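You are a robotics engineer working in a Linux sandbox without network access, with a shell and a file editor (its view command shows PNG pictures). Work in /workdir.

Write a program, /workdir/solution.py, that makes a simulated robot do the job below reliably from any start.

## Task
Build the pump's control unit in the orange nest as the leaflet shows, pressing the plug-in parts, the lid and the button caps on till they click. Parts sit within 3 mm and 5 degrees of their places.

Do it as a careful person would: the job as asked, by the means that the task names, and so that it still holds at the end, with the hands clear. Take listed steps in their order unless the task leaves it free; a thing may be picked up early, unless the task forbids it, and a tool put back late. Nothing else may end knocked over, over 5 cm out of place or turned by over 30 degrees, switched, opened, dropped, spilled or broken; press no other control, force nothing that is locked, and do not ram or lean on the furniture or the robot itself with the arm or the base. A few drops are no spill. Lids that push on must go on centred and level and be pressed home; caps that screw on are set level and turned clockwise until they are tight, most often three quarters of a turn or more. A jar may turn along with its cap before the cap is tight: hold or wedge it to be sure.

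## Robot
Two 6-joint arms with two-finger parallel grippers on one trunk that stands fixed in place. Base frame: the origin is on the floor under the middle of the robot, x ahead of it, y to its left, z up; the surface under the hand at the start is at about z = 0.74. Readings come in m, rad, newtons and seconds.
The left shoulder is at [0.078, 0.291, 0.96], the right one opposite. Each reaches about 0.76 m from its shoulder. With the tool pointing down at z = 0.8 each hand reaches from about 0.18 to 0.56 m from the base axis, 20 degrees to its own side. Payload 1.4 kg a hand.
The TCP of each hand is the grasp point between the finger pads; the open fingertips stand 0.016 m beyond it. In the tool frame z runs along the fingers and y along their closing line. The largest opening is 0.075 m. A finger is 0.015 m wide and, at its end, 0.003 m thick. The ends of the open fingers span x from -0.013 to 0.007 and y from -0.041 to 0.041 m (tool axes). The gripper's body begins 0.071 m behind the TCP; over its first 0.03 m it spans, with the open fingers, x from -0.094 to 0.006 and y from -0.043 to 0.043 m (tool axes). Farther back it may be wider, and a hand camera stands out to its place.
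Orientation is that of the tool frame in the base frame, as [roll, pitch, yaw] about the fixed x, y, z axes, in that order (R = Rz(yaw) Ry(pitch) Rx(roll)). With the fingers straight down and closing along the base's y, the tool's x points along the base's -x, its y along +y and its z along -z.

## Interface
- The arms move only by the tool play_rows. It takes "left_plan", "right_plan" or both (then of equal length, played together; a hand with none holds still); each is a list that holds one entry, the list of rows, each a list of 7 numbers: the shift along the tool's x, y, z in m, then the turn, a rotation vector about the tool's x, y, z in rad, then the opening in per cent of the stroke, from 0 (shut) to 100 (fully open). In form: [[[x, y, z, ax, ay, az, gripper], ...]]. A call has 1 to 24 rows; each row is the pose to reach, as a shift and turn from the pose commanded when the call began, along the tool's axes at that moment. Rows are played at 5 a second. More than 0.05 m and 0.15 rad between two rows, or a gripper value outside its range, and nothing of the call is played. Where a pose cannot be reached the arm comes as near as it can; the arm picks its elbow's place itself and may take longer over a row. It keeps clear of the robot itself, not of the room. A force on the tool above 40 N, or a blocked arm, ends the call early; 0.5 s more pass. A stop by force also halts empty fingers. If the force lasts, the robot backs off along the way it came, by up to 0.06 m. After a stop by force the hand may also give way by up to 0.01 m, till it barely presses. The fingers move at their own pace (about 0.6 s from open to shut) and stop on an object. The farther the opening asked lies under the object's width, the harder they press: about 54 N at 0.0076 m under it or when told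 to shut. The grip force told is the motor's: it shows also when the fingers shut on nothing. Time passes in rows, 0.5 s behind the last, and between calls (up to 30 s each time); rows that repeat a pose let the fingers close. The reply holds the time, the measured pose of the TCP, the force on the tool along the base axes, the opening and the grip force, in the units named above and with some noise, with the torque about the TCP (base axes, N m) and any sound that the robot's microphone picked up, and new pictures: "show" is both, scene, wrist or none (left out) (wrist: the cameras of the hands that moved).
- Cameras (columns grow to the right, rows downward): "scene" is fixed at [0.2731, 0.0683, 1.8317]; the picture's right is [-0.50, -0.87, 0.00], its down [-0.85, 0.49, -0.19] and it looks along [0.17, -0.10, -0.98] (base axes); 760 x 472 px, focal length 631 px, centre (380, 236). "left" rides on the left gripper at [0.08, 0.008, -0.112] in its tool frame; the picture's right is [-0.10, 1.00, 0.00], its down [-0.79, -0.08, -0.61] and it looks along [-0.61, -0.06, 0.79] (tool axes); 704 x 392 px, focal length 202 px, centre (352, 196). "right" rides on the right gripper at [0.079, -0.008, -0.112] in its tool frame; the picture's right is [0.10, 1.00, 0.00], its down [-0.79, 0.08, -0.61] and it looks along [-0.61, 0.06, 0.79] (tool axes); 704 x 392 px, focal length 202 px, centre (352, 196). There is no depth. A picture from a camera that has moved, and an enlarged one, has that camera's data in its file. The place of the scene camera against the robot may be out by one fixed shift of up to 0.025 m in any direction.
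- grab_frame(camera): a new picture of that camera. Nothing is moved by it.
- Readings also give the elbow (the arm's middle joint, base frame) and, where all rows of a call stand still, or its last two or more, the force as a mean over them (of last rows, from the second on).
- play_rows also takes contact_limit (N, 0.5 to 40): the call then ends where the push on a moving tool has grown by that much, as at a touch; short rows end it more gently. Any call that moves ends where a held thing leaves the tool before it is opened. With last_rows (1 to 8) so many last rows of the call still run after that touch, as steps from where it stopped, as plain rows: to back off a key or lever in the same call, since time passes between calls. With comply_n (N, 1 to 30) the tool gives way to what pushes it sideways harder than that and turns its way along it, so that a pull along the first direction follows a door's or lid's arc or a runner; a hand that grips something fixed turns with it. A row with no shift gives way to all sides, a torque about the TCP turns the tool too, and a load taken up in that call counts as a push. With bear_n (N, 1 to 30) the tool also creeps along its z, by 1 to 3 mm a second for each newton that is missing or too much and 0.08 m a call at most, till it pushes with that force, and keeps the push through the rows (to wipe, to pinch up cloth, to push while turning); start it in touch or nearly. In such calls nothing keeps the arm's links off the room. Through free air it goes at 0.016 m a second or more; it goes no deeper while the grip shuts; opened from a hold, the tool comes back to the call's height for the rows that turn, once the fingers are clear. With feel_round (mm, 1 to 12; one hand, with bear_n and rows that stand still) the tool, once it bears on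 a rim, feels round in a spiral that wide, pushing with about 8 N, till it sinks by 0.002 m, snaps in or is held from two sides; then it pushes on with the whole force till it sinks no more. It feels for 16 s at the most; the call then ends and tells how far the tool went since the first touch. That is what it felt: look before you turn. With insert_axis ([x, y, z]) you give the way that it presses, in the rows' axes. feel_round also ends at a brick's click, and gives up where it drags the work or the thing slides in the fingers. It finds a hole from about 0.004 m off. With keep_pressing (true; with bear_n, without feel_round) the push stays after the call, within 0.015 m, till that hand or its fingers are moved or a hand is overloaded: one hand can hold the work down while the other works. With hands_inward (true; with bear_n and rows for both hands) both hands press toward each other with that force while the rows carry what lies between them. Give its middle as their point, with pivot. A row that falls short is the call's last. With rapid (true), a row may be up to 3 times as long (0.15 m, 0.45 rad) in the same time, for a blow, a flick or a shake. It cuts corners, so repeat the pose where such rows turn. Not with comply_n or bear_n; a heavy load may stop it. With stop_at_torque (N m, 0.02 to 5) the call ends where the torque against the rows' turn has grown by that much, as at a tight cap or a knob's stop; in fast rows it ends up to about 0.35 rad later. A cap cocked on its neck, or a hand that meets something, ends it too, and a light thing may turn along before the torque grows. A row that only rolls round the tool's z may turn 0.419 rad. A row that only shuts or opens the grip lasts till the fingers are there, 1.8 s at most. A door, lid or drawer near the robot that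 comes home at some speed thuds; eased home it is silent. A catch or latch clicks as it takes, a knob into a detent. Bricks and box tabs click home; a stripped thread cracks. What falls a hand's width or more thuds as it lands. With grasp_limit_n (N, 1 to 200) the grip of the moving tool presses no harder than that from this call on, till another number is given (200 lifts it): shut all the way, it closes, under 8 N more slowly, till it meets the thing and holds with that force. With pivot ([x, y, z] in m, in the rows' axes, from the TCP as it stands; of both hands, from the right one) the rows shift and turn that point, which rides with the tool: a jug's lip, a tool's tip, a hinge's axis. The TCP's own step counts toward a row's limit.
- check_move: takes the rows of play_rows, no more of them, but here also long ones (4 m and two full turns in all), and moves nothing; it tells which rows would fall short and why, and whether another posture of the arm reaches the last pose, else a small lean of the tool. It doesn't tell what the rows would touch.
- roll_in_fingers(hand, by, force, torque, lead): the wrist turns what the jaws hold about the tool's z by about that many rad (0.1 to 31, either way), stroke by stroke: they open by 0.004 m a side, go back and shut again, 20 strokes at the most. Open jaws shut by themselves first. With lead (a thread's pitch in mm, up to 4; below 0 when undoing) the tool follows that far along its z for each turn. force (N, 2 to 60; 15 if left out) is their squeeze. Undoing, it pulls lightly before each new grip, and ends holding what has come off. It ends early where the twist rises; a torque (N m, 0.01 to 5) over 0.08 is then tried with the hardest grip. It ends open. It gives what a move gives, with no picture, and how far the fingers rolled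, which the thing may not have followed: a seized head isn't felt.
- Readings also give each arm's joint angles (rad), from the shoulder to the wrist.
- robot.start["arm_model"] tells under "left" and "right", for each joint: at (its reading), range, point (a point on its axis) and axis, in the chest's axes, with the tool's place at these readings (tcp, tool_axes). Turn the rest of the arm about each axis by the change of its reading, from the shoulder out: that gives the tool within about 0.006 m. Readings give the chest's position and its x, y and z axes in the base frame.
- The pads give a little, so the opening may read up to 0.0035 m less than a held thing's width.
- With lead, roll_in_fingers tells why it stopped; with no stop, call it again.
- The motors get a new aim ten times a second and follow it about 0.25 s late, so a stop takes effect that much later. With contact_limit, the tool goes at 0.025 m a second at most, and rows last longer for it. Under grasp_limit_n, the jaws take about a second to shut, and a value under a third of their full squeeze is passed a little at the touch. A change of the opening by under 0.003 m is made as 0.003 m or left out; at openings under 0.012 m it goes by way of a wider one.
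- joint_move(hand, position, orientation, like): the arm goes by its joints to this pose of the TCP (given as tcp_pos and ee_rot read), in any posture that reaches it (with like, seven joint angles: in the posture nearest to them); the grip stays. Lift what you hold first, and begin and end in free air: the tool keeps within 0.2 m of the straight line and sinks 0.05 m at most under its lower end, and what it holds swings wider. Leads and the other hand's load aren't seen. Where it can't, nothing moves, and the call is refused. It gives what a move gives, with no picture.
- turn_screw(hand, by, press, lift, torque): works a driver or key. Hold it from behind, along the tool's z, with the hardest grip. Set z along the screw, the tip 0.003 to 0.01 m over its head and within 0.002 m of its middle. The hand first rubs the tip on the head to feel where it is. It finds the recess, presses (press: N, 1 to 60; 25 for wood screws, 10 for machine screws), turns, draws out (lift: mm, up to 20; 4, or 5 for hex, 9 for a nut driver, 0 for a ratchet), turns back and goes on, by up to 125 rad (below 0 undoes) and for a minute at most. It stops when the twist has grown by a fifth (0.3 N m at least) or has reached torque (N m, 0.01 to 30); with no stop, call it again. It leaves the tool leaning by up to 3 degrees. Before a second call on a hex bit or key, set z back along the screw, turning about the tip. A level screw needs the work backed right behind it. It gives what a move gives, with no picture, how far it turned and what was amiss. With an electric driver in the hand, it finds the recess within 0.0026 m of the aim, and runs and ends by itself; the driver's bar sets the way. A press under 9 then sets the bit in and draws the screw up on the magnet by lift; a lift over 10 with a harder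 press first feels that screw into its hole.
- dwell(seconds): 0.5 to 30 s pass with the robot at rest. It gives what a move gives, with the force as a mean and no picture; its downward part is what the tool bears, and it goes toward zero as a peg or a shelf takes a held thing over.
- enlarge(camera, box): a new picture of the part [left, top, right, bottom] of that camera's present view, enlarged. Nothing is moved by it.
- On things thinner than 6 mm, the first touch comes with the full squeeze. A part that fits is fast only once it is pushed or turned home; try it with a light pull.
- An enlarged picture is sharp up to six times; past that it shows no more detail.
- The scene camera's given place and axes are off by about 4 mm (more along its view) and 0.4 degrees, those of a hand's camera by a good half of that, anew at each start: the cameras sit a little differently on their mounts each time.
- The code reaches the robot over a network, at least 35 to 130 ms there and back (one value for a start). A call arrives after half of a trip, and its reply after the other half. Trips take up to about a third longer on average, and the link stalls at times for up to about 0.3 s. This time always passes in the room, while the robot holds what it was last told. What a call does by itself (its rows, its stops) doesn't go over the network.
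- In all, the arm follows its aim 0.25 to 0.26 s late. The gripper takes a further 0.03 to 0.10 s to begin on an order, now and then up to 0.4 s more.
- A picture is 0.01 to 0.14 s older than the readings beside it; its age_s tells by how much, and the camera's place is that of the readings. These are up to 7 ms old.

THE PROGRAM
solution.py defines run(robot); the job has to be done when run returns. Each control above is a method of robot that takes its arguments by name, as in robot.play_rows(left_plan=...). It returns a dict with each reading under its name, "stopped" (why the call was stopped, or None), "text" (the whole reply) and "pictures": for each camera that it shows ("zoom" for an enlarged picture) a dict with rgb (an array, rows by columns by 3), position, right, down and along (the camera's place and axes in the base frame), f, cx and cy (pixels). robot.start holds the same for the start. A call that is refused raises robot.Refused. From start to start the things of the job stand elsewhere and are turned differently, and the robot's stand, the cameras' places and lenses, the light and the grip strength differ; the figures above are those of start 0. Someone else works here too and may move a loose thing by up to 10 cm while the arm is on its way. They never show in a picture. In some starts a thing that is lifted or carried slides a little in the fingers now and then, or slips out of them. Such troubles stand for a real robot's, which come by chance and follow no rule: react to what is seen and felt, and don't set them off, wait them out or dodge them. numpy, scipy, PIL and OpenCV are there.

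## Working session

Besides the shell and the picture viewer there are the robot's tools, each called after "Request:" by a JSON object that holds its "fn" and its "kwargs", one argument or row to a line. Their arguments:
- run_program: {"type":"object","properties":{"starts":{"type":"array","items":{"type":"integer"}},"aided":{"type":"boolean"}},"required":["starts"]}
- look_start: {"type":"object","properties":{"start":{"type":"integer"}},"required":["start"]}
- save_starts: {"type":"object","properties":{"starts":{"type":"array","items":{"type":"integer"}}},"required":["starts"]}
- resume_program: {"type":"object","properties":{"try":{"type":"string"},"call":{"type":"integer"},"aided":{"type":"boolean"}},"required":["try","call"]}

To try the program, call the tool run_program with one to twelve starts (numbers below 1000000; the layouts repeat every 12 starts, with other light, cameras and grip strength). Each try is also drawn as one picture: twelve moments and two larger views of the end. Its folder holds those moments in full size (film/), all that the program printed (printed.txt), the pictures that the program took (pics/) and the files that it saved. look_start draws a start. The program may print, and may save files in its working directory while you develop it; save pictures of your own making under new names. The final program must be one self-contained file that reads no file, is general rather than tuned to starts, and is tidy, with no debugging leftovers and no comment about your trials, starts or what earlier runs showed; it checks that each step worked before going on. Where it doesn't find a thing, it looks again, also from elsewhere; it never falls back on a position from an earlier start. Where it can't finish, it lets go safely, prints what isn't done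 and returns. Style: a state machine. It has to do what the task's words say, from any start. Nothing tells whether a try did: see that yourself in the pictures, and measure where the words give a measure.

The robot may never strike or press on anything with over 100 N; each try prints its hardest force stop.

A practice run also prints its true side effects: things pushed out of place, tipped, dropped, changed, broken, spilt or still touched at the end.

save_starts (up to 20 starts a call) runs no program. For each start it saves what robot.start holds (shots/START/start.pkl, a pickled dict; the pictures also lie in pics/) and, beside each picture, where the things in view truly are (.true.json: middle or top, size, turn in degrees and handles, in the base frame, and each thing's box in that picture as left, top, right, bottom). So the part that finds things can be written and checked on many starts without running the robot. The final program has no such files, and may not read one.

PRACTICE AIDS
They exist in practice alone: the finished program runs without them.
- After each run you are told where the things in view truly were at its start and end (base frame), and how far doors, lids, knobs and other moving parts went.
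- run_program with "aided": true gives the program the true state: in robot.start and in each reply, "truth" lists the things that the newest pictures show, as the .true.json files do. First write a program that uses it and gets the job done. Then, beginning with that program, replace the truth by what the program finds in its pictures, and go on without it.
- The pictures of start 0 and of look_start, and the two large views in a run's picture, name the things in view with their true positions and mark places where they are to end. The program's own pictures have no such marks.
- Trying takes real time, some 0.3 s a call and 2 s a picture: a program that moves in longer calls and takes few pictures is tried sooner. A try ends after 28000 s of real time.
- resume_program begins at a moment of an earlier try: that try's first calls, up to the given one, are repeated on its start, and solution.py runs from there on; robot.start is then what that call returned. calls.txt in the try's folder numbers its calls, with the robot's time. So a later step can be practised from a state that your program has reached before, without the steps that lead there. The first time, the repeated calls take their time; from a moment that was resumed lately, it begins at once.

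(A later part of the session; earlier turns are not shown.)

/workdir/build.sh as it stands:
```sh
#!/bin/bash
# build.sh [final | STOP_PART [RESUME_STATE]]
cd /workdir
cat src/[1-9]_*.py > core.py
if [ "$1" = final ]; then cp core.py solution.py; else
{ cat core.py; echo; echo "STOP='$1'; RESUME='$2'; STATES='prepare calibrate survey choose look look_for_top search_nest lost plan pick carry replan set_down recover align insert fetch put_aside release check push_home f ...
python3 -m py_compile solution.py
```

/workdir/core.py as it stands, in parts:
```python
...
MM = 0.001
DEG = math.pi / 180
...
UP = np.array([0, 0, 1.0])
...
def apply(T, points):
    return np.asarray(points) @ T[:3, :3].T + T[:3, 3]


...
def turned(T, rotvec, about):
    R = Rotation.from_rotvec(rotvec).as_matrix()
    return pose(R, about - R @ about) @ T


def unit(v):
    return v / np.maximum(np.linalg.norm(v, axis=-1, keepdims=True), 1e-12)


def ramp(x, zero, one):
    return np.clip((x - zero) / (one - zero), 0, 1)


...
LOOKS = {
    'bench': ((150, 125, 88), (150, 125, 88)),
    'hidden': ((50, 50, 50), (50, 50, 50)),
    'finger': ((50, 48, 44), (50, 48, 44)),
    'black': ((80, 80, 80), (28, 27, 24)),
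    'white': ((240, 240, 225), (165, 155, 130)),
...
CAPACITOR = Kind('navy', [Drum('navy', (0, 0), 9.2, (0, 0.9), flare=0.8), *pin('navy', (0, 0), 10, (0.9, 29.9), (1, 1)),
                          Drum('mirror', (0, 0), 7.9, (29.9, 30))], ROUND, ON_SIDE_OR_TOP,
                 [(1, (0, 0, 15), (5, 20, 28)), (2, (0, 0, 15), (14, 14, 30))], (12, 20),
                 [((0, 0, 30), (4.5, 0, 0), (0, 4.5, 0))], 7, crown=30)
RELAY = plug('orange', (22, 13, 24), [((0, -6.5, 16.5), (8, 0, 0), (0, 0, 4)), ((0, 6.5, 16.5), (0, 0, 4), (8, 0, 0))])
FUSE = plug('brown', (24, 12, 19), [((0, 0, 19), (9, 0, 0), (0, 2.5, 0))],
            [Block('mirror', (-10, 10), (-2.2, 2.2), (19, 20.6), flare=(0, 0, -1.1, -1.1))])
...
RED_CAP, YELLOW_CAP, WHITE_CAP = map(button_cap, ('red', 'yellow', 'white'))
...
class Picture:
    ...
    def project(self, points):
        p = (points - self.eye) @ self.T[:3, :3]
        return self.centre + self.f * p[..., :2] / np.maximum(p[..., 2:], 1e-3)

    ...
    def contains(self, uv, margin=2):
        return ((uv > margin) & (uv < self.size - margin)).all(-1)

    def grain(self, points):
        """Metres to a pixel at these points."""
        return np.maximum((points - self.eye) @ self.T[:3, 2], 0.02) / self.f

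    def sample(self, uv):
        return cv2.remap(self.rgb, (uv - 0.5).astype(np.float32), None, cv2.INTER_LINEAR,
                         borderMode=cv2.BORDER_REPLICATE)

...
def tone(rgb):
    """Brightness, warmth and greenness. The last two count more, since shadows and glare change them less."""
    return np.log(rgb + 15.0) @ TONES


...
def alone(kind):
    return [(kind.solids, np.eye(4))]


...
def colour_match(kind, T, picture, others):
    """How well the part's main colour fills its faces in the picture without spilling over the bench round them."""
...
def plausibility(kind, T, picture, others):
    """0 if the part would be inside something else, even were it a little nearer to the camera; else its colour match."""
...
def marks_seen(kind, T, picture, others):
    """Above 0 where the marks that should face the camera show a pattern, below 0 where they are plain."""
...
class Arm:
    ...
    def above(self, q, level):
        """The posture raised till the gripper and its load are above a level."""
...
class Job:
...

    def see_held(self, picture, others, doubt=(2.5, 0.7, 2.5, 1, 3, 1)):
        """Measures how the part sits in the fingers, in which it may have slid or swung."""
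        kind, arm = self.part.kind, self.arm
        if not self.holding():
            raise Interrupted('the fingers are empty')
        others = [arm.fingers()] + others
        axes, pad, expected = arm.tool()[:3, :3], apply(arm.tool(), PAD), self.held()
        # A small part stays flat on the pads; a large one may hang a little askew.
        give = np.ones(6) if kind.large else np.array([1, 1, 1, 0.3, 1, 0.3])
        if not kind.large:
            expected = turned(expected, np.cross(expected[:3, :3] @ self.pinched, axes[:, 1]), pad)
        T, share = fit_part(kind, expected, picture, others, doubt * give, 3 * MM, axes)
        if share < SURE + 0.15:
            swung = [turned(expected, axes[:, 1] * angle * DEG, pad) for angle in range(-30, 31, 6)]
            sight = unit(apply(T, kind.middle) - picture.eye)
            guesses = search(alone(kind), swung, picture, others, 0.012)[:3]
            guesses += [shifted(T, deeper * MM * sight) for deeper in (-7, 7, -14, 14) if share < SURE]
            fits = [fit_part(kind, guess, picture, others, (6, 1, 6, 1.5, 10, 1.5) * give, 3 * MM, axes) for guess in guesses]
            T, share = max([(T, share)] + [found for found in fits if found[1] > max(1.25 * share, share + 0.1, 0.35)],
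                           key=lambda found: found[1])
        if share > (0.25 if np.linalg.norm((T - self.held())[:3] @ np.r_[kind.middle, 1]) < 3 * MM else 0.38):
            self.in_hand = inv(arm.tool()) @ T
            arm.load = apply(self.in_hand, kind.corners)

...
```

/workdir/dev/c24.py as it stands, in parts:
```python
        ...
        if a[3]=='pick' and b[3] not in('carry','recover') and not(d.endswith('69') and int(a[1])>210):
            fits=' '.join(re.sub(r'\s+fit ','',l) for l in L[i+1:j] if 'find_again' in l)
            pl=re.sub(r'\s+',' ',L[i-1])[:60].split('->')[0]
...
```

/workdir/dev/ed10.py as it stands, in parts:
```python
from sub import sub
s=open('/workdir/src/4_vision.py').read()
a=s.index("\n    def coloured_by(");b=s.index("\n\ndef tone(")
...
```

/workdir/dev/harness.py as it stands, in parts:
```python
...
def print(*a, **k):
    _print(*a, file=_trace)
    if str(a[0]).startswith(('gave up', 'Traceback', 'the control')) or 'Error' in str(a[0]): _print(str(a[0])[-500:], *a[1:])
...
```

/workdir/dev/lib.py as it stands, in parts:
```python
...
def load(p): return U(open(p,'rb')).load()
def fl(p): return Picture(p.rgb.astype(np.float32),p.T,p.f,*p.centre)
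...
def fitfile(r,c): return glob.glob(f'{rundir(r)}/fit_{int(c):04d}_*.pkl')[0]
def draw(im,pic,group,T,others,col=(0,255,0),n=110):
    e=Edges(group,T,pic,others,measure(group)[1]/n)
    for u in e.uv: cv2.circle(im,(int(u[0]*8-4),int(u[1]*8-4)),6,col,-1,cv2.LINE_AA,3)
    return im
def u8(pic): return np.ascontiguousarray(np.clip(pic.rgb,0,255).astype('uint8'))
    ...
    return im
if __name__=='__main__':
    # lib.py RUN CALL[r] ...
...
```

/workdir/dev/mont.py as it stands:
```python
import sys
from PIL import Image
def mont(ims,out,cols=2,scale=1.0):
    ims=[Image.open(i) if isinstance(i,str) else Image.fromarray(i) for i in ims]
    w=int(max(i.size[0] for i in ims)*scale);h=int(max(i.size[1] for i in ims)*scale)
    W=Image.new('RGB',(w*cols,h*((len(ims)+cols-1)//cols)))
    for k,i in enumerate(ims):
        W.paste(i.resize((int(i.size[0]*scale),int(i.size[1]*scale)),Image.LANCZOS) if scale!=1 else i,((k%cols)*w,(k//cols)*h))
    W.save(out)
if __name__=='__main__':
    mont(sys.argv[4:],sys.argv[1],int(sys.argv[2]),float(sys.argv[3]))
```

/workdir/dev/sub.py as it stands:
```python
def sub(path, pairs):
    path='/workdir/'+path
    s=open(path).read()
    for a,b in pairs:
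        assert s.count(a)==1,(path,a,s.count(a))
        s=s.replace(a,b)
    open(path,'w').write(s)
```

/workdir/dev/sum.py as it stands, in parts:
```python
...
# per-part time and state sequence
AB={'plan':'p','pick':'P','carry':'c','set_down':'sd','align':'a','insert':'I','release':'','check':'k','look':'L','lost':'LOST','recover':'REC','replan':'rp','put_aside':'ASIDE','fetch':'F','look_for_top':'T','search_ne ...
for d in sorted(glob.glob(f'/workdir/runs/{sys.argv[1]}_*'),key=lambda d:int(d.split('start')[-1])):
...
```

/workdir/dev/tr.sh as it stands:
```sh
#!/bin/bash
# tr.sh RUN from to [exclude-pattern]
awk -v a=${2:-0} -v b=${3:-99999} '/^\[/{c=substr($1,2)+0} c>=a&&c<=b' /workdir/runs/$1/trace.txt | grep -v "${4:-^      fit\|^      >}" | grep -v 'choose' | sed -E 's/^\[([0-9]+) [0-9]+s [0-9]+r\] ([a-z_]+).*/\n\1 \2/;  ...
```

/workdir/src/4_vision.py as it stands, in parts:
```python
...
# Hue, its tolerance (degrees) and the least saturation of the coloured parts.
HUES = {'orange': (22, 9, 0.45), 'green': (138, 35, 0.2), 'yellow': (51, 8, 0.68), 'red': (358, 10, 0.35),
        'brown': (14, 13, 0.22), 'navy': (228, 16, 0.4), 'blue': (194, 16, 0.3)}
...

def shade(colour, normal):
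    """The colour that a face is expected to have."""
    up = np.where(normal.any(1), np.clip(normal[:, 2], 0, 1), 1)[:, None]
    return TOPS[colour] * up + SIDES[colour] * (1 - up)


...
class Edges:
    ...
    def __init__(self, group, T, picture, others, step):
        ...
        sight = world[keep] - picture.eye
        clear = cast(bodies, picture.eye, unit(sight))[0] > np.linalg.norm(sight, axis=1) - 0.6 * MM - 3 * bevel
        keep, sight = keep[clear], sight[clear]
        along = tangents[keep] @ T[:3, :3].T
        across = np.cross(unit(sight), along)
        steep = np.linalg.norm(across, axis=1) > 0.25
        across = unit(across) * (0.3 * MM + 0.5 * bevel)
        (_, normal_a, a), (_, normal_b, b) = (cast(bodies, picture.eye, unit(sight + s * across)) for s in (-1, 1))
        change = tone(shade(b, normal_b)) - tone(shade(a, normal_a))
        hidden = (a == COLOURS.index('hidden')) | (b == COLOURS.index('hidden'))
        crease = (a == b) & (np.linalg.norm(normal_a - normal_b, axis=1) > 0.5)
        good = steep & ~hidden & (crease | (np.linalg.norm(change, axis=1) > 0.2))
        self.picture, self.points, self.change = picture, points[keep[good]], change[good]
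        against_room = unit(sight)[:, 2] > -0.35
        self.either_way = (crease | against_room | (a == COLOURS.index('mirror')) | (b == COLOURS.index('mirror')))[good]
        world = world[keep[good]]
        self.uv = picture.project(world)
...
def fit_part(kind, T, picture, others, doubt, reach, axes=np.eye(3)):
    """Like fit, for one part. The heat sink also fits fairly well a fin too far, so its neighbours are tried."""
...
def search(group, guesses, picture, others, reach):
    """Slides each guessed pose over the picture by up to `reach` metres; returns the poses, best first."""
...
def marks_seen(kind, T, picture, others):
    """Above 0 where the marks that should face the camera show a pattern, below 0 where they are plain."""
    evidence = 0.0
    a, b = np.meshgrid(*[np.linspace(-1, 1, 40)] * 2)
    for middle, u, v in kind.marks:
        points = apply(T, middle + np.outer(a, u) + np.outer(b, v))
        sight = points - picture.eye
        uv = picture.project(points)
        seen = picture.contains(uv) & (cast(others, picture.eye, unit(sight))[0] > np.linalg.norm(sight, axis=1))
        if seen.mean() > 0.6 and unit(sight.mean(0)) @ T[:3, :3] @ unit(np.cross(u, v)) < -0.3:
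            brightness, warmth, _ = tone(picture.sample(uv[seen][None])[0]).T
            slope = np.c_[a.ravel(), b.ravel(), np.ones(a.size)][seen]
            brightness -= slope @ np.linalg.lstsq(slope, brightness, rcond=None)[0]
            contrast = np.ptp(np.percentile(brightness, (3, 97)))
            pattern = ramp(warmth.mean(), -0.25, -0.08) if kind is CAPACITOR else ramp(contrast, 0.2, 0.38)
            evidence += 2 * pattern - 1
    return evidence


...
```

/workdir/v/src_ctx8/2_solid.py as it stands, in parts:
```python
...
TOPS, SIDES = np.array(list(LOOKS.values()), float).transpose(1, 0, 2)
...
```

View /workdir/v/o.png

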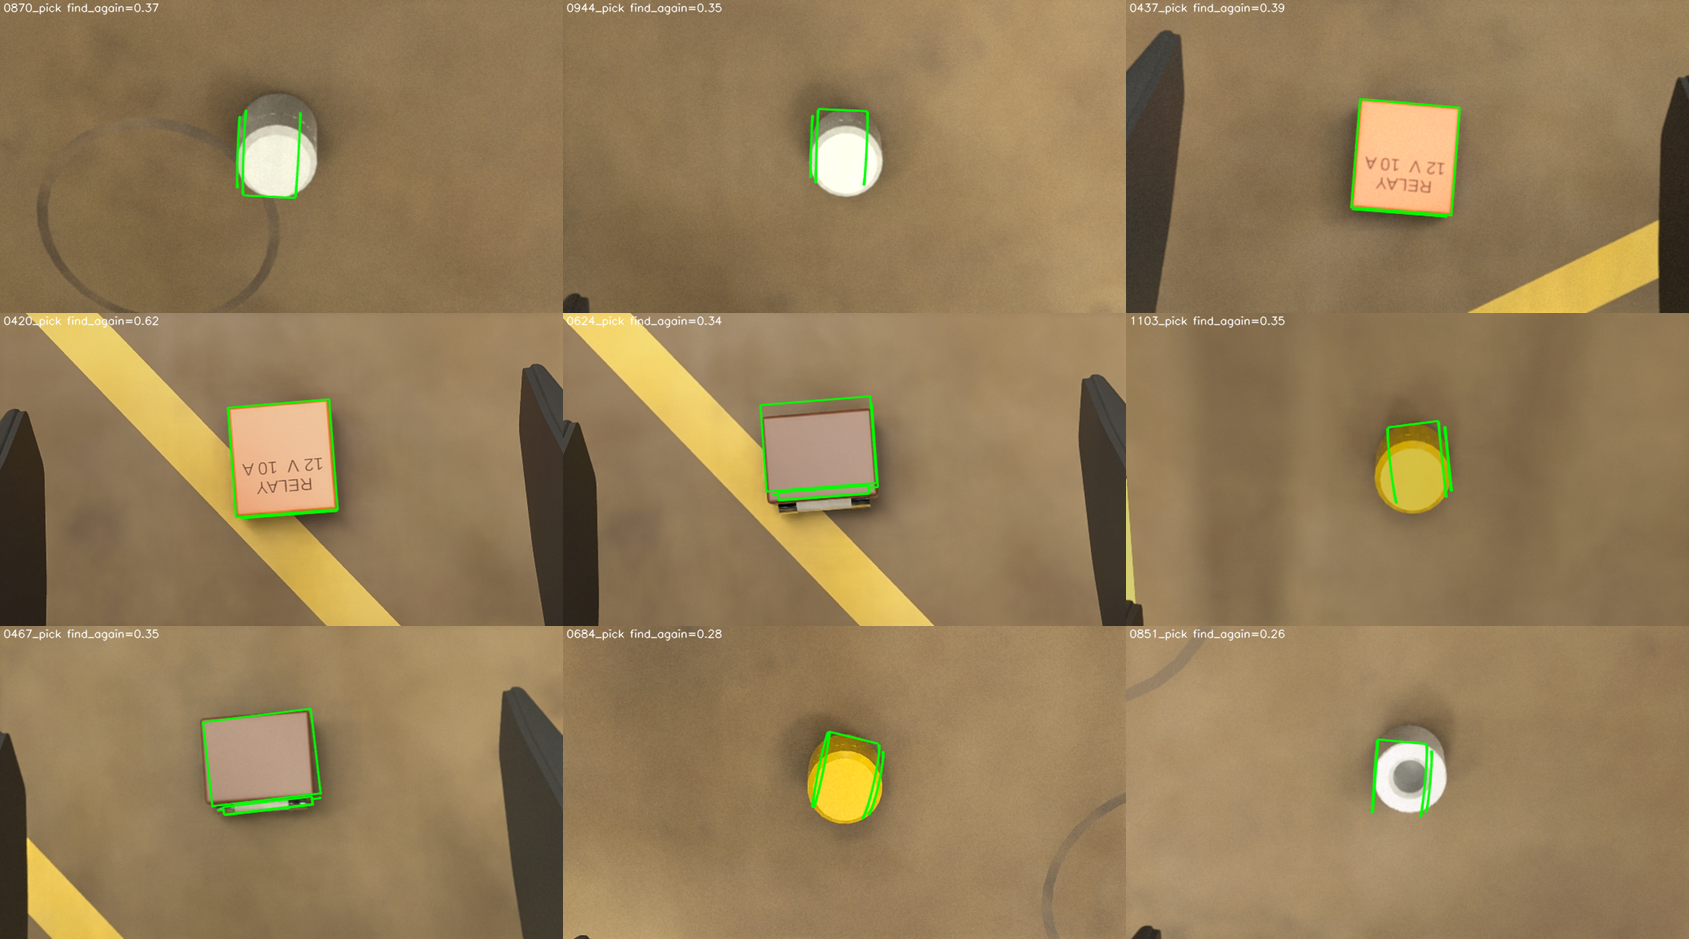

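```bash
cd /workdir && grep -A1 "look .* cap" runs/027_start63/trace.txt | grep -v "^--" | head -8 | tr '\n' ' '; echo; grep -A1 "look yellow" runs/027_start66/trace.txt | head -2| tr '\n' ' '; grep -A1 "look yellow" runs/027_start70/trace.txt | head -2| tr '\n' ' '; echo; W=210 dev/tr.sh 027_start71 700 906 'xxx' | sed 's/q \[[^]]*\]//g; s/find_again/fa/g; s/see_held/sh/g'; sed -n 1,66p src/3_parts.py
```

```text
[72 163s 246r] look red cap       fit 74 recognise/red=0.89 [74 166s 250r] look yellow cap       fit 76 recognise/yellow=0.75 [76 169s 254r] look first white cap       fit 78 recognise/white=0.70 [78 172s 259r] look second white cap       fit 80 recognise/white=0.64 
[76 170s 265r] look yellow cap       fit 80 recognise/yellow=0.67 [72 163s 249r] look yellow cap       fit 76 recognise/yellow=0.81 
|702 check|yellow cap: check [-0.1 0.0 1.2] [-0.0 -0.1 -0.] 0.7 True; fit 704 see_station/blue=0.7 <genexpr>/yellow=0.7
704 plan; right w=16 [662 -157 757] tilt 50  -> bench up=0.0 [368 -311 761] tilt -40 
704 pick; fit 709 fa/white=0.9
718 carry; fit 722 sh/white=0.5
722 set_down, 729 plan; right w=16 [374 -289 761] tilt -40  -> bench up=1.0 [331 -9 757] tilt 50 
729 pick; fit 732 fa/white=0.5
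738 carry; fit 741 sh/white=0.6
741 set_down, 748 plan; left w=16 [343 4 758] tilt 0  -> SEAT [499 133 816] tilt 0 
748 pick; fit 752 fa/white=0.4
752 plan; left w=16 [336 -10 761] tilt -40  -> bench up=0.0 [343 15 757] tilt 50 
752 pick; fit 755 fa/white=0.7
767 lost, 770 look; fit 772 recognise/white=0.6
772 plan; right w=16 [342 4 761] tilt -40  -> bench up=0.0 [337 -15 757] tilt 50 
772 pick; fit 778 fa/white=0.8
789 carry; fit 792 sh/white=0.5
792 replan; right w=16 [344 2 764] tilt -35  -> bench up=-1.0 [335 3 764] tilt -35 
792 carry; fit 794 sh/white=0.6
794 set_down, 801 plan; right w=16 [332 3 761] tilt -40  -> bench up=0.0 [337 -15 757] tilt 50 
801 pick; fit 803 fa/white=0.7
814 carry; fit 817 sh/white=0.5
817 replan; right w=16 [336 2 765] tilt -35  -> bench up=-1.0 [336 3 765] tilt -35 
817 carry; fit 819 sh/white=0.6
819 set_down, 826 plan; right w=16 [333 1 761] tilt -40  -> bench up=0.0 [337 -15 757] tilt 50 
826 pick; fit 828 fa/white=0.7
836 carry; fit 839 sh/white=0.4
839 replan; right w=16 [335 0 764] tilt -34  -> bench up=0.0 [337 -17 754] tilt 56 
839 put_aside, 840 set_down, 847 look; fit 849 recognise/white=0.6
849 plan; right w=12 [458 -401 758] tilt -0  -> bench up=0.0 [338 0 758] tilt 0 
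849 pick; fit 851 fa/white=0.2
851 lost, 853 look; fit 855 recognise/white=0.9
855 plan; right w=16 [458 -391 761] tilt -40  -> bench up=0.0 [337 -15 757] tilt 50 
855 pick; fit 858 fa/white=0.9
865 carry; fit 868 sh/white=0.5
868 replan; right w=16 [459 -395 764] tilt -35  -> bench up=-1.0 [335 3 764] tilt -35 
868 carry; fit 870 sh/white=0.7
870 set_down, 877 plan; right w=16 [330 2 761] tilt -40  -> bench up=0.0 [337 -15 757] tilt 50 
877 pick; fit 879 fa/white=0.8
890 carry; fit 893 sh/white=0.5
893 replan; right w=16 [333 1 765] tilt -34  -> bench up=-1.0 [335 3 765] tilt -34 
893 carry; fit 895 sh/white=0.7
895 set_down, 902 plan|gave up: dev cap first white cap|not done (dev cap first white cap): first white cap, second white cap
905 plan; left w=16 [407 -106 759] tilt -5  -> SEAT [502 107 816] tilt -5 
905 pick; fit 909 fa/white=0.6|


# ---------------------------------------------------------------- the parts (mm)

ROUND = 24
ON_ANY_FACE = (('x', 90), ('y', 90), ('x', 180))
ON_SIDE_OR_TOP = (('y', 90), ('x', 180))


class Kind:
    """A sort of part. Its origin is the middle of its underside.

    turns:  how many turns about z look alike
    rests:  the turns from upright in which it can also lie
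    holds:  pairs of faces to pinch: closing axis, middle, size along x, y, z, and a cost if the hold is weak
    levels: heights over the origin that the fingers may have to stay above
    marks:  patterned patches that tell top from bottom: middle and two half sides
    entry:  how far it goes down from the first touch to its seat
    play:   how far off it may come down and still be led in
    detour: how far aside along x it has the most room on its way down past the heat sink
    crown:  the height of its top's middle, if it is pressed home till it clicks
    """

    def __init__(self, colour, solids, turns=1, rests=(), holds=(), levels=(), marks=(), entry=0.0, play=1.2, detour=0.0,
                 crown=0):
        self.colour, self.solids, self.crown, self.clicks = colour, solids, crown * MM, crown > 0
        self.holds, self.levels, self.detour = holds, np.array(levels) * MM, detour * MM
        self.marks, self.entry, self.play = np.array(marks) * MM, entry * MM, play
        self.corners = corners_of(solids)
        self.lo, self.hi = self.corners.min(0), self.corners.max(0)
        self.middle = np.r_[0, 0, (crown * MM if marks else self.hi[2]) / 2]
        self.radius = np.linalg.norm(self.corners - self.middle, axis=1).max()
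        self.large, self.round = self.radius > 0.05, turns == ROUND
        self.turns = np.array([pose(rot('z', 2 * math.pi * k / turns)) for k in range(turns)])
        self.rests = []
        for axis, angle in (('x', 0), *rests):
            R = rot(axis, angle * DEG)
            self.rests.append(pose(R, np.r_[-(R @ self.middle)[:2], -(self.corners @ R[2]).min()]))

    def placed(self, rest, point, yaw):
        """Its pose when it rests over a point."""
        return pose(rot('z', yaw), point) @ rest

    def nearest_alike(self, T, other):
        """The pose that looks like T and is turned most like the other."""
        turn = inv(T) @ other
        angle, step = math.atan2(turn[1, 0], turn[0, 0]), 2 * math.pi / len(self.turns)
        return T @ pose(rot('z', angle if self.round else step * round(angle / step)))

    def headings(self, rest, step):
        """The yaws that look different in this rest."""
        period = 2 * math.pi / (len(self.turns) if abs(rest[2, 2]) > 0.9 else 1)
        return np.arange(0, period - 1e-6, period if self.round and abs(rest[2, 2]) > 0.9 else step)


def plug(colour, size, marks, more=()):
    x, y, z = size
    return Kind(colour, [Block(colour, (-x / 2, x / 2), (-y / 2, y / 2), (0, z), bevel=0.58), *more], 2, ON_ANY_FACE,
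                [(axis, (0, 0, z / 2), size) for axis in range(3)], (9.5, z - 8), marks, 7, crown=z)


def button_cap(colour):
    return Kind(colour, pin(colour, (0, 0), 7.96, (0, 11.95), (1.2, 1.2)), ROUND, ON_SIDE_OR_TOP,
                [(1, (0, 0, 6), (5, 16, 12)), (2, (0, 0, 6), (12, 12, 12))], (2.5, 4),
                [((0, 0, 0), (0, 4.5, 0), (4.5, 0, 0))], 8, crown=12)
```

```bash
cd /workdir/dev && cat > a.py <<'E'
from lib import *
ims=[]
for r,c,k in (('027_start63',78,WHITE_CAP),('027_start63',80,WHITE_CAP),('027_start66',80,YELLOW_CAP),('027_start70',76,YELLOW_CAP),('027_start71',849,WHITE_CAP)):
    pic,fs=load(fitfile(r,c));p=fl(pic);im=u8(pic)
    out=[]
    for f in fs:
        T,s=f[6];m=plausibility(k,T,p,f[2]);ms=marks_seen(k,T,p,f[2])
        out.append((round(s*(m>0)+0.4*m+0.08*ms,2),round(T[2,2],1),round(s,2),round(m,2),round(ms,1),T))
    print(r,c,[tuple(float(x) for x in o[:5]) for o in out])
    T=max(out,key=lambda o:o[0])[5]
    draw(im,pic,alone(k),T,fs[0][2]);u=pic.project(apply(T,k.middle)).astype(int)
    ims.append(cv2.resize(im[max(u[1]-70,0):u[1]+70,u[0]-70:u[0]+70],(280,280)))
cv2.imwrite('../v/o.png',np.hstack(ims)[...,::-1])
E
python3 a.py
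```

```text
027_start63 78 [(0.57, 1.0, 0.31, 0.67, 0.0), (0.88, -1.0, 0.7, 0.66, -1.0), (0.62, -0.0, 0.28, 0.64, 1.0), (0.62, -0.0, 0.35, 0.67, 0.0), (0.91, -0.1, 0.56, 0.65, 1.0), (0.6, -0.0, 0.33, 0.68, 0.0), (0.59, -0.0, 0.33, 0.66, 0.0), (0.6, -0.0, 0.27, 0.63, 1.0), (0.66, -0.0, 0.34, 0.6, 1.0), (0.52, 0.0, 0.28, 0.59, 0.0)]
027_start63 80 [(0.81, 1.0, 0.53, 0.7, 0.0), (0.84, -1.0, 0.64, 0.7, -1.0), (0.61, -0.0, 0.32, 0.71, 0.0), (0.64, -0.0, 0.3, 0.66, 1.0), (0.57, 0.0, 0.31, 0.65, 0.0), (0.62, -0.0, 0.33, 0.71, 0.0), (0.58, -0.0, 0.31, 0.68, 0.0), (0.67, -0.0, 0.33, 0.66, 1.0), (0.85, -0.0, 0.48, 0.71, 1.0), (0.71, -0.0, 0.36, 0.67, 1.0)]
027_start66 80 [(0.93, -1.0, 0.67, 0.84, -1.0), (0.94, -0.0, 0.53, 0.82, 1.0), (0.94, -0.0, 0.53, 0.82, 1.0), (0.85, -0.0, 0.45, 0.79, 1.0), (0.82, 0.0, 0.5, 0.81, 0.0), (0.9, 1.0, 0.57, 0.84, 0.0), (0.62, -0.0, 0.31, 0.77, 0.0), (0.57, 0.0, 0.27, 0.74, 0.0), (0.61, 0.0, 0.31, 0.76, 0.0), (0.58, 0.0, 0.28, 0.74, 0.0)]
027_start70 76 [(1.08, -1.0, 0.81, 0.89, -1.0), (1.11, -0.0, 0.68, 0.88, 1.0), (1.1, -0.0, 0.67, 0.87, 1.0), (1.11, 1.0, 0.75, 0.89, 0.0), (0.97, -0.0, 0.55, 0.85, 1.0), (0.72, -0.0, 0.4, 0.8, 0.0), (0.71, 0.0, 0.39, 0.79, 0.0), (0.96, -0.0, 0.61, 0.87, 0.0), (0.97, 0.0, 0.62, 0.87, 0.0), (0.79, 0.0, 0.46, 0.82, 0.0)]
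027_start71 849 [(0.9, -1.0, 0.6, 0.55, 1.0), (0.79, 1.0, 0.57, 0.55, 0.0), (0.91, -0.1, 0.62, 0.55, 1.0), (0.51, -0.0, 0.3, 0.53, 0.0), (0.87, -0.0, 0.57, 0.56, 1.0), (0.61, -0.0, 0.33, 0.5, 1.0), (0.54, -0.1, 0.32, 0.56, 0.0), (0.86, -0.0, 0.56, 0.55, 1.0), (0.47, 0.0, 0.26, 0.52, 0.0), (0.65, -0.0, 0.37, 0.5, 1.0)]
```

View /workdir/v/o.png

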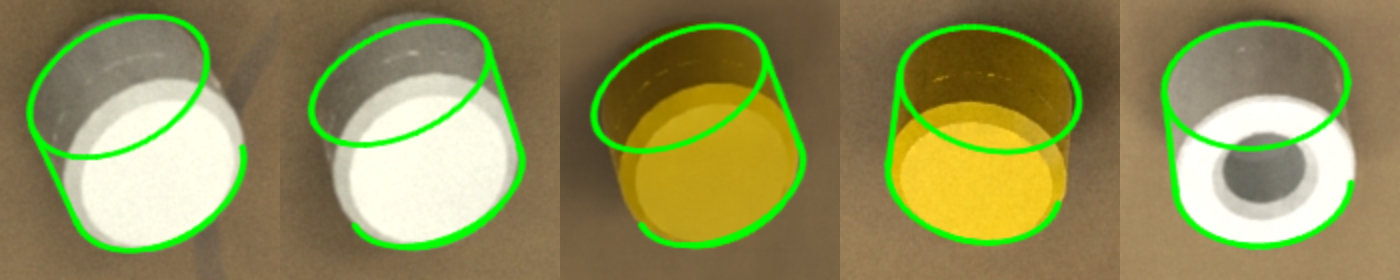

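```bash
cd /workdir/dev && cat > c25.py <<'E'
from lib import *
import multiprocessing as mp
K={'red':RED_CAP,'yellow':YELLOW_CAP,'white':WHITE_CAP}
def one(f):
    pic,fs=load(f);out=[]
    fs=[x for x in fs if x[7] in('recognise','find_again') and x[0][-1][0][0].colour in K and len(x[0][-1][0])==3]
    if not fs: return out
    best=max(fs,key=lambda x:x[6][1]);k=K[best[0][-1][0][0].colour];p=fl(pic)
    if best[6][1]<0.4: return out
    for T in (best[6][0],best[6][0]@turned(np.eye(4),(0,math.pi,0),k.middle)):
        a,b=np.meshgrid(*[np.linspace(-1,1,40)]*2);middle,u,v=k.marks[0]
        pts=apply(T,middle+np.outer(a,u)+np.outer(b,v));face=unit((pts-p.eye).mean(0))@T[:3,:3]@unit(np.cross(u,v))
        if face>-0.3: continue
        uv=p.project(pts)
        if not p.contains(uv).all(): continue
        br=tone(p.sample(uv[None])[0]).T[0].reshape(40,40)
        sl=np.c_[a.ravel(),b.ravel(),np.ones(a.size)];r=br.ravel()-sl@np.linalg.lstsq(sl,br.ravel(),rcond=None)[0]
        old=np.ptp(np.percentile(r,(3,97)))
        corners=np.array([np.median(br[i,j]) for i in (slice(0,6),slice(-6,None)) for j in (slice(0,6),slice(-6,None))])
        inner=br[np.hypot(a,b)<0.7]
        new=np.sort(corners)[1]-np.percentile(inner,25)
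        c=p.project(apply(T,middle)).astype(int);h=int(0.011/p.grain(apply(T,middle)))
        im=cv2.getRectSubPix(u8(pic),(2*h,2*h),(float(c[0]),float(c[1])))
        out.append((f[-40:],round(T[2,2],1),face,best[6][1],old,new,cv2.resize(im,(80,80))))
    return out
if __name__=='__main__':
    fs=[f for r in('025','026','027') for s in('look','pick','look_for_top') for f in glob.glob(f'/workdir/runs/{r}_*/fit_*_{s}.pkl')]
    with mp.Pool(2) as p: R=[x for r in p.map(one,fs,8) for x in r]
    pickle.dump(R,open('/tmp/caps.pkl','wb'))
    print(len(R))
    sel=[x for x in R if x[4]>0.12 or x[5]>0.05 or abs(x[1])<0.5];sel.sort(key=lambda x:x[5]);print(len(sel))
    ims=[]
    for x in sel[:160]:
        im=np.vstack([x[6],np.zeros((14,80,3),np.uint8)]);cv2.putText(im,f'{x[4]:.2f} {x[5]:.2f}',(1,91),0,0.38,(255,255,255),1,cv2.LINE_AA);ims.append(im)
    while len(ims)%16: ims.append(np.zeros_like(ims[0]))
    cv2.imwrite('../v/o.png',np.vstack([np.hstack(ims[i:i+16]) for i in range(0,len(ims),16)])[...,::-1])
E
python3 c25.py
```

```text
0
0Traceback (most recent call last):
  File "/workdir/dev/c25.py", line 36, in <module>
    cv2.imwrite('../v/o.png',np.vstack([np.hstack(ims[i:i+16]) for i in range(0,len(ims),16)])[...,::-1])
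                             ~~~~~~~~~^^^^^^^^^^^^^^^^^^^^^^^^^^^^^^^^^^^^^^^^^^^^^^^^^^^^^^^^
    return _nx.concatenate(arrs, 0, dtype=dtype, casting=casting)
           ~~~~~~~~~~~~~~~^^^^^^^^^^^^^^^^^^^^^^^^^^^^^^^^^^^^^^^
ValueError: need at least one array to concatenate
```

```bash
cd /workdir/dev && sed -i 's/ and len(x\[0\]\[-1\]\[0\])==3\]/ and len(x[0][-1][0])==len(RED_CAP.solids)]/; s/x\[7\] in(.recognise.,.find_again.)/x[7] in("recognise","find_again")/' c25.py && python3 c25.py; sed -n 66,142p ../src/3_parts.py | grep -n "def pin" -A6; grep -n "def pin" -A8 ../src/2_solid.py
```

```text
428
84
159:def pin(colour, centre, radius, z, chamfer):
160-    neck = z[1] - chamfer[1]
161-    return [Drum(colour, centre, radius, (z[0], neck)), Drum(colour, centre, radius, (neck, z[1]), flare=-chamfer[0])]
```

View /workdir/v/o.png

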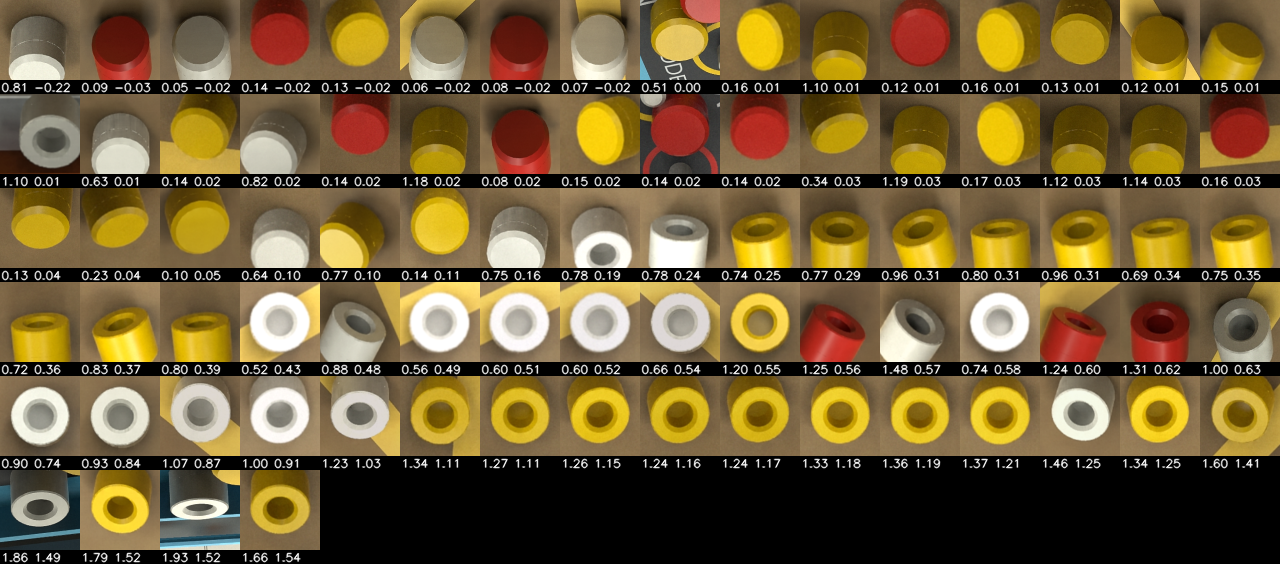

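```bash
cd /workdir/dev && cat > c26.py <<'E'
from lib import *
import multiprocessing as mp
K={'orange':RELAY,'brown':FUSE,'navy':CAPACITOR}
def one(f):
    pic,fs=load(f)
    fs=[x for x in fs if x[7] in('recognise','find_again') and x[0][-1][0][0].colour in ('orange','brown')]
    if not fs: return []
    best=max(fs,key=lambda x:x[6][1]);k=K[best[0][-1][0][0].colour];p=fl(pic);T=best[6][0]
    if best[6][1]<0.3: return []
    m=apply(T,k.middle);top=m.copy();top[2]=apply(T,k.corners[:8])[:,2].max()
    if abs(T[2,2])>0.9 and k is FUSE: return []
    pts=top+np.array([(x,y,0) for x in np.linspace(-4,4,9) for y in np.linspace(-4,4,9)])*MM
    col=np.median(p.sample(p.project(pts)[None])[0],axis=0);s=unit(top-p.eye)
    return [(k.colour,s,col,best[6][1],colour_match(k,T,p,best[2]),f)]
if __name__=='__main__':
    fs=[f for r in('025','026','027') for s in('look','pick') for f in glob.glob(f'/workdir/runs/{r}_*/fit_*_{s}.pkl')]
    with mp.Pool(2) as p: R=[x for r in p.map(one,fs,8) for x in r]
    pickle.dump(R,open('/tmp/gl.pkl','wb'))
    for c in('orange','brown'):
        for lo,hi in((0,5),(5,9),(9,13),(13,18),(18,24),(24,32),(32,45),(45,80)):
            s=[x for x in R if x[0]==c and lo<=math.degrees(math.acos(-x[1][2]))<hi]
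            if s: print(c,lo,hi,len(s),np.round(np.median([x[2] for x in s],0)),'blue p10/90',np.round(np.percentile([x[2][2] for x in s],(10,90))),'share',np.round(np.percentile([x[3] for x in s],(10,50)),2),'match',np.round(np.percentile([x[4] for x in s],(10,50)),2))
    print(LOOKS)
E
python3 c26.py
```

```text
orange 0 5 29 [240. 170. 118.] blue p10/90 [103. 146.] share [0.54 0.59] match [0.25 0.85]
orange 5 9 12 [253. 180. 134.] blue p10/90 [103. 147.] share [0.49 0.59] match [0.49 0.68]
orange 13 18 2 [226. 122.  42.] blue p10/90 [36. 48.] share [0.68 0.7 ] match [0.79 0.8 ]
orange 18 24 7 [237. 127.  41.] blue p10/90 [39. 46.] share [0.68 0.73] match [0.89 0.93]
orange 24 32 58 [215. 119.  38.] blue p10/90 [27. 79.] share [0.67 0.74] match [0.72 0.9 ]
orange 32 45 38 [224. 130.  64.] blue p10/90 [ 31. 110.] share [0.65 0.76] match [0.72 0.83]
orange 45 80 18 [213. 122.  50.] blue p10/90 [35. 79.] share [0.69 0.78] match [0.48 0.7 ]
brown 0 5 11 [146. 119. 102.] blue p10/90 [ 89. 117.] share [0.52 0.57] match [0.92 0.96]
brown 5 9 25 [160. 130. 110.] blue p10/90 [ 90. 130.] share [0.39 0.53] match [0.73 0.92]
brown 13 18 1 [119.  83.  63.] blue p10/90 [63. 63.] share [0.55 0.55] match [0.95 0.95]
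brown 18 24 21 [121.  83.  58.] blue p10/90 [48. 70.] share [0.62 0.67] match [0.86 0.89]
brown 24 32 12 [135.  96.  73.] blue p10/90 [46. 97.] share [0.63 0.7 ] match [0.75 0.84]
brown 32 45 48 [123.  84.  60.] blue p10/90 [43. 93.] share [0.59 0.68] match [0.75 0.85]
brown 45 80 19 [118.  83.  58.] blue p10/90 [33. 81.] share [0.51 0.65] match [0.77 0.88]
{'bench': ((150, 125, 88), (150, 125, 88)), 'hidden': ((50, 50, 50), (50, 50, 50)), 'finger': ((50, 48, 44), (50, 48, 44)), 'black': ((80, 80, 80), (28, 27, 24)), 'white': ((240, 240, 225), (165, 155, 130)), 'metal': ((190, 190, 190), (110, 90, 65)), 'mirror': ((190, 190, 190), (110, 90, 65)), 'orange': ((245, 140, 70), (165, 75, 25)), 'green': ((30, 130, 65), (15, 55, 25)), 'yellow': ((220, 180, 30), (150, 115, 15)), 'red': ((210, 40, 35), (130, 25, 15)), 'brown': ((130, 85, 68), (65, 35, 18)), 'navy': ((30, 55, 150), (22, 32, 85)), 'blue': ((85, 175, 210), (45, 105, 120))}
```

```bash
cd /workdir && cp -r src v/src_ctx9 && cd dev && cat > e.py <<'E'
from sub import sub
sub('src/4_vision.py',[
('''def shade(colour, normal):
    """The colour that a face is expected to have."""
    up = np.where(normal.any(1), np.clip(normal[:, 2], 0, 1), 1)[:, None]
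    return TOPS[colour] * up + SIDES[colour] * (1 - up)
''','''def shade(colour, normal, sight=-UP * 0):
    """The colour that a face is expected to have. Level faces glare when seen from straight above."""
    up = np.where(normal.any(1), np.clip(normal[:, 2], 0, 1), 1)[:, None]
    glare = 100 * ramp(-sight[..., 2], math.cos(14 * DEG), math.cos(8 * DEG)) * (normal[:, 2] > 0.98)
    return np.hypot(TOPS[colour], glare[:, None]) * up + SIDES[colour] * (1 - up)
'''),
('change = tone(shade(b, normal_b)) - tone(shade(a, normal_a))','change = tone(shade(b, normal_b, unit(sight))) - tone(shade(a, normal_a, unit(sight)))'),
("'orange': (22, 9, 0.45)","'orange': (22, 9, 0.3)"),
('''            slope = np.c_[a.ravel(), b.ravel(), np.ones(a.size)][seen]
            brightness -= slope @ np.linalg.lstsq(slope, brightness, rcond=None)[0]
            contrast = np.ptp(np.percentile(brightness, (3, 97)))
            pattern = ramp(warmth.mean(), -0.25, -0.08) if kind is CAPACITOR else ramp(contrast, 0.2, 0.38)
            evidence += 2 * pattern - 1
''','''            slope, out = np.c_[a.ravel(), b.ravel(), np.ones(a.size)][seen], np.hypot(a, b).ravel()[seen]
            if kind is CAPACITOR:
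                pattern = ramp(warmth.mean(), -0.25, -0.08)
            elif kind.round:
                pattern = ramp(np.percentile(brightness[out > 1.15], 35) - np.percentile(brightness[out < 0.7], 25), 0.1, 0.28)
            else:
                brightness -= slope @ np.linalg.lstsq(slope, brightness, rcond=None)[0]
                pattern = ramp(np.ptp(np.percentile(brightness, (3, 97))), 0.2, 0.38)
            evidence += 2 * pattern - 1
'''),
('''    """Above 0 where the marks that should face the camera show a pattern, below 0 where they are plain."""''',
'''    """Above 0 where the marks that should face the camera show, below 0 where the part is plain there.

    The capacitor's is a bare metal end, a cap's a dark hole, the others' are lettering."""'''),
])
E
python3 e.py; cd ..; sed -n 108,126p src/3_parts.py; grep -n "def cast" -A22 src/2_solid.py; ./build.sh; cd dev; cat > c27.py <<'E'
from lib import *
import multiprocessing as mp
# re-run find_again on logged pick pictures seen from nearly straight above
def one(f):
    pic,fs=load(f);p=fl(pic);c=int(f.split('fit_')[1][:4]);d=os.path.dirname(f)
    st=[s for s in sorted(glob.glob(d+'/state_*.pkl')) if int(s[-8:-4])<c][-1]
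    job=load(st)[0];k=job.part.kind;T0=fs[0][1]
    if -unit(apply(T0,k.middle)-p.eye)[2]<math.cos(14*DEG): return None
    old=max(fs,key=lambda x:x[6][1])[6];others=fs[0][2]
    guesses=[turned(T0,UP*a*DEG,apply(T0,k.middle)) for a in(0,-6,6,-14,14)];best=(0,T0,0)
    for T in [T0]+search(alone(k),guesses,p,others,0.012)[:2]:
        T,s=fit_part(k,T,p,others,(6,6,.8,.5,.5,10),3*MM);m=plausibility(k,T,p,others)
        best=max(best,(s*ramp(m,.1,.35),T,m),key=lambda x:x[0])
    return job.part.name[-8:],old[1],best[0],best[2],np.linalg.norm(apply(old[0],k.middle)-apply(best[1],k.middle))*1000,f[14:]
if __name__=='__main__':
    fs=[f for r in('025','027') for f in glob.glob(f'/workdir/runs/{r}_*/fit_*_pick.pkl')]
    with mp.Pool(2) as p: R=[r for r in p.map(one,fs,8) if r]
    for n in dict.fromkeys(r[0] for r in R):
        s=[r for r in R if r[0]==n]
        print(n,' '.join(f'{r[1]*100:.0f}>{r[2]*100:.0f}'+(f'({r[4]:.1f})' if r[4]>0.8 else '') for r in s))
E
python3 c27.py
```

```text
SINK = Kind('mirror', sink_solids(), 2, (('y', 90),), levels=(19, 23), entry=9.1,
            holds=[(0, (0, 0, 16), (14, 30, 32), 1.5), (1, (0, 0, 16), (14, 60, 32))])
BOARD = Kind('green', board_solids(), levels=(11.5, 15), entry=9.3, play=1.9, detour=1,
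             holds=[(0, (-0.5, -8, 14), (24.8, 8, 25)), (1, (-0.5, -8, 14), (22, 20.2, 23))])
CAPACITOR = Kind('navy', [Drum('navy', (0, 0), 9.2, (0, 0.9), flare=0.8), *pin('navy', (0, 0), 10, (0.9, 29.9), (1, 1)),
                          Drum('mirror', (0, 0), 7.9, (29.9, 30))], ROUND, ON_SIDE_OR_TOP,
                 [(1, (0, 0, 15), (5, 20, 28)), (2, (0, 0, 15), (14, 14, 30))], (12, 20),
                 [((0, 0, 30), (4.5, 0, 0), (0, 4.5, 0))], 7, crown=30)
RELAY = plug('orange', (22, 13, 24), [((0, -6.5, 16.5), (8, 0, 0), (0, 0, 4)), ((0, 6.5, 16.5), (0, 0, 4), (8, 0, 0))])
FUSE = plug('brown', (24, 12, 19), [((0, 0, 19), (9, 0, 0), (0, 2.5, 0))],
            [Block('mirror', (-10, 10), (-2.2, 2.2), (19, 20.6), flare=(0, 0, -1.1, -1.1))])
DISPLAY = Kind('black', [Block('black', (-16, 16), (-5.9, 5.9), (0, 23), bevel=0.5),
                         Block('white', (-19.9, 19.9), (-10.9, 10.9), (23, 33.7)),
                         Block('black', (-19.9, 19.9), (-10.9, 10.9), (33.7, 33.85))],
               2, (('x', 77.5), ('y', 80), ('x', 180)), levels=(16, 22), entry=7, crown=34,
               holds=[(0, (0, 0, 28.4), (40, 22, 10.8)), (1, (0, 0, 28.4), (24, 22, 10.8))])
LID = Kind('blue', lid_solids(), levels=(35.5, 37), entry=6, play=1.6, detour=-2.5, crown=35,
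           holds=[(0, (-2, 25, 40.5), (48, 24, 11)), (1, (0, 28, 40.5), (30, 30, 11))])
RED_CAP, YELLOW_CAP, WHITE_CAP = map(button_cap, ('red', 'yellow', 'white'))
118:def cast(bodies, eye, rays):
119-    """First hits of rays on bodies (pairs of solids and pose): range, normal and colour."""
120-    reach = np.full(len(rays), np.inf)
121-    normal = np.zeros((len(rays), 3))
122-    colour = np.full(len(rays), COLOURS.index('bench'))
123-    for solids, T in bodies:
124-        R = T[:3, :3]
125-        origin, local = (eye - T[:3, 3]) @ R, rays @ R
126-        for solid in solids:
127-            middle = (solid.lo + solid.hi) / 2 - origin
128-            aside = middle @ middle - (local @ middle) ** 2
129-            near = np.flatnonzero(aside < ((solid.hi - solid.lo) ** 2).sum() / 4)
130-            if not len(near):
131-                continue
132-            t0, t1, n, _ = solid.span(origin, local[near])
133-            if solid.hole:
134-                h0, h1, _, m = solid.hole.span(origin, local[near])
135-                inside = (h0 <= t0 + 1e-7) & (t0 < h1)
136-                t0, n = np.where(inside, h1, t0), np.where(inside[:, None], m, n)
137-            hit = (t0 < t1 - 1e-7) & (t0 > 0) & (t0 < reach[near])
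138-            near = near[hit]
139-            reach[near], normal[near], colour[near] = t0[hit], n[hit] @ R.T, COLOURS.index(solid.colour)
140-    return reach, normal, colour
relay 56>40(1.1) 59>39 64>44 71>41(1.3) 66>42(1.5) 64>33(1.2) 59>45(1.4) 62>38(1.3) 57>37(1.7) 62>44(1.7) 59>36(1.9) 72>40 69>43 47>40(1.6) 59>30(1.9) 66>39 60>33(0.8) 39>43(1.0) 48>43(2.1) 59>36(3.4) 69>30(2.3) 58>30(1.7) 51>23(1.4) 62>33(2.3) 59>29 56>27 72>29 56>28 56>25
display 70>70 79>79 69>69 70>70 70>70 89>89 84>84 70>70 69>69 66>66 88>88 69>69 73>72 69>69 79>79 66>66 86>76(0.8)
apacitor 68>69 72>73 77>78 75>76 70>71 73>75 68>69 70>71 76>78 76>76 63>65 72>74 9>10 66>67 70>70 69>71 81>82 75>77
 carrier 60>45(2.3) 56>48(2.0) 56>51(4.3) 44>40(1.8) 49>44(2.9) 57>45(3.1) 58>43(2.1) 54>41(1.3) 65>52(3.3) 60>43(1.0) 57>40(2.4) 64>47(3.6) 53>52(4.4) 59>44(2.7) 58>40(3.8) 53>41(3.6) 35>37(1.6) 55>42(3.5) 51>45(2.2) 59>44(2.6) 34>41(3.3) 58>46(2.7)
lid 77>78 76>77
board 63>70 52>62
eat sink 71>71 76>76 76>80
red cap 59>67(2.5)
hite cap 96>97 74>74(1.5) 82>79 82>81 79>78 58>59 76>76
```

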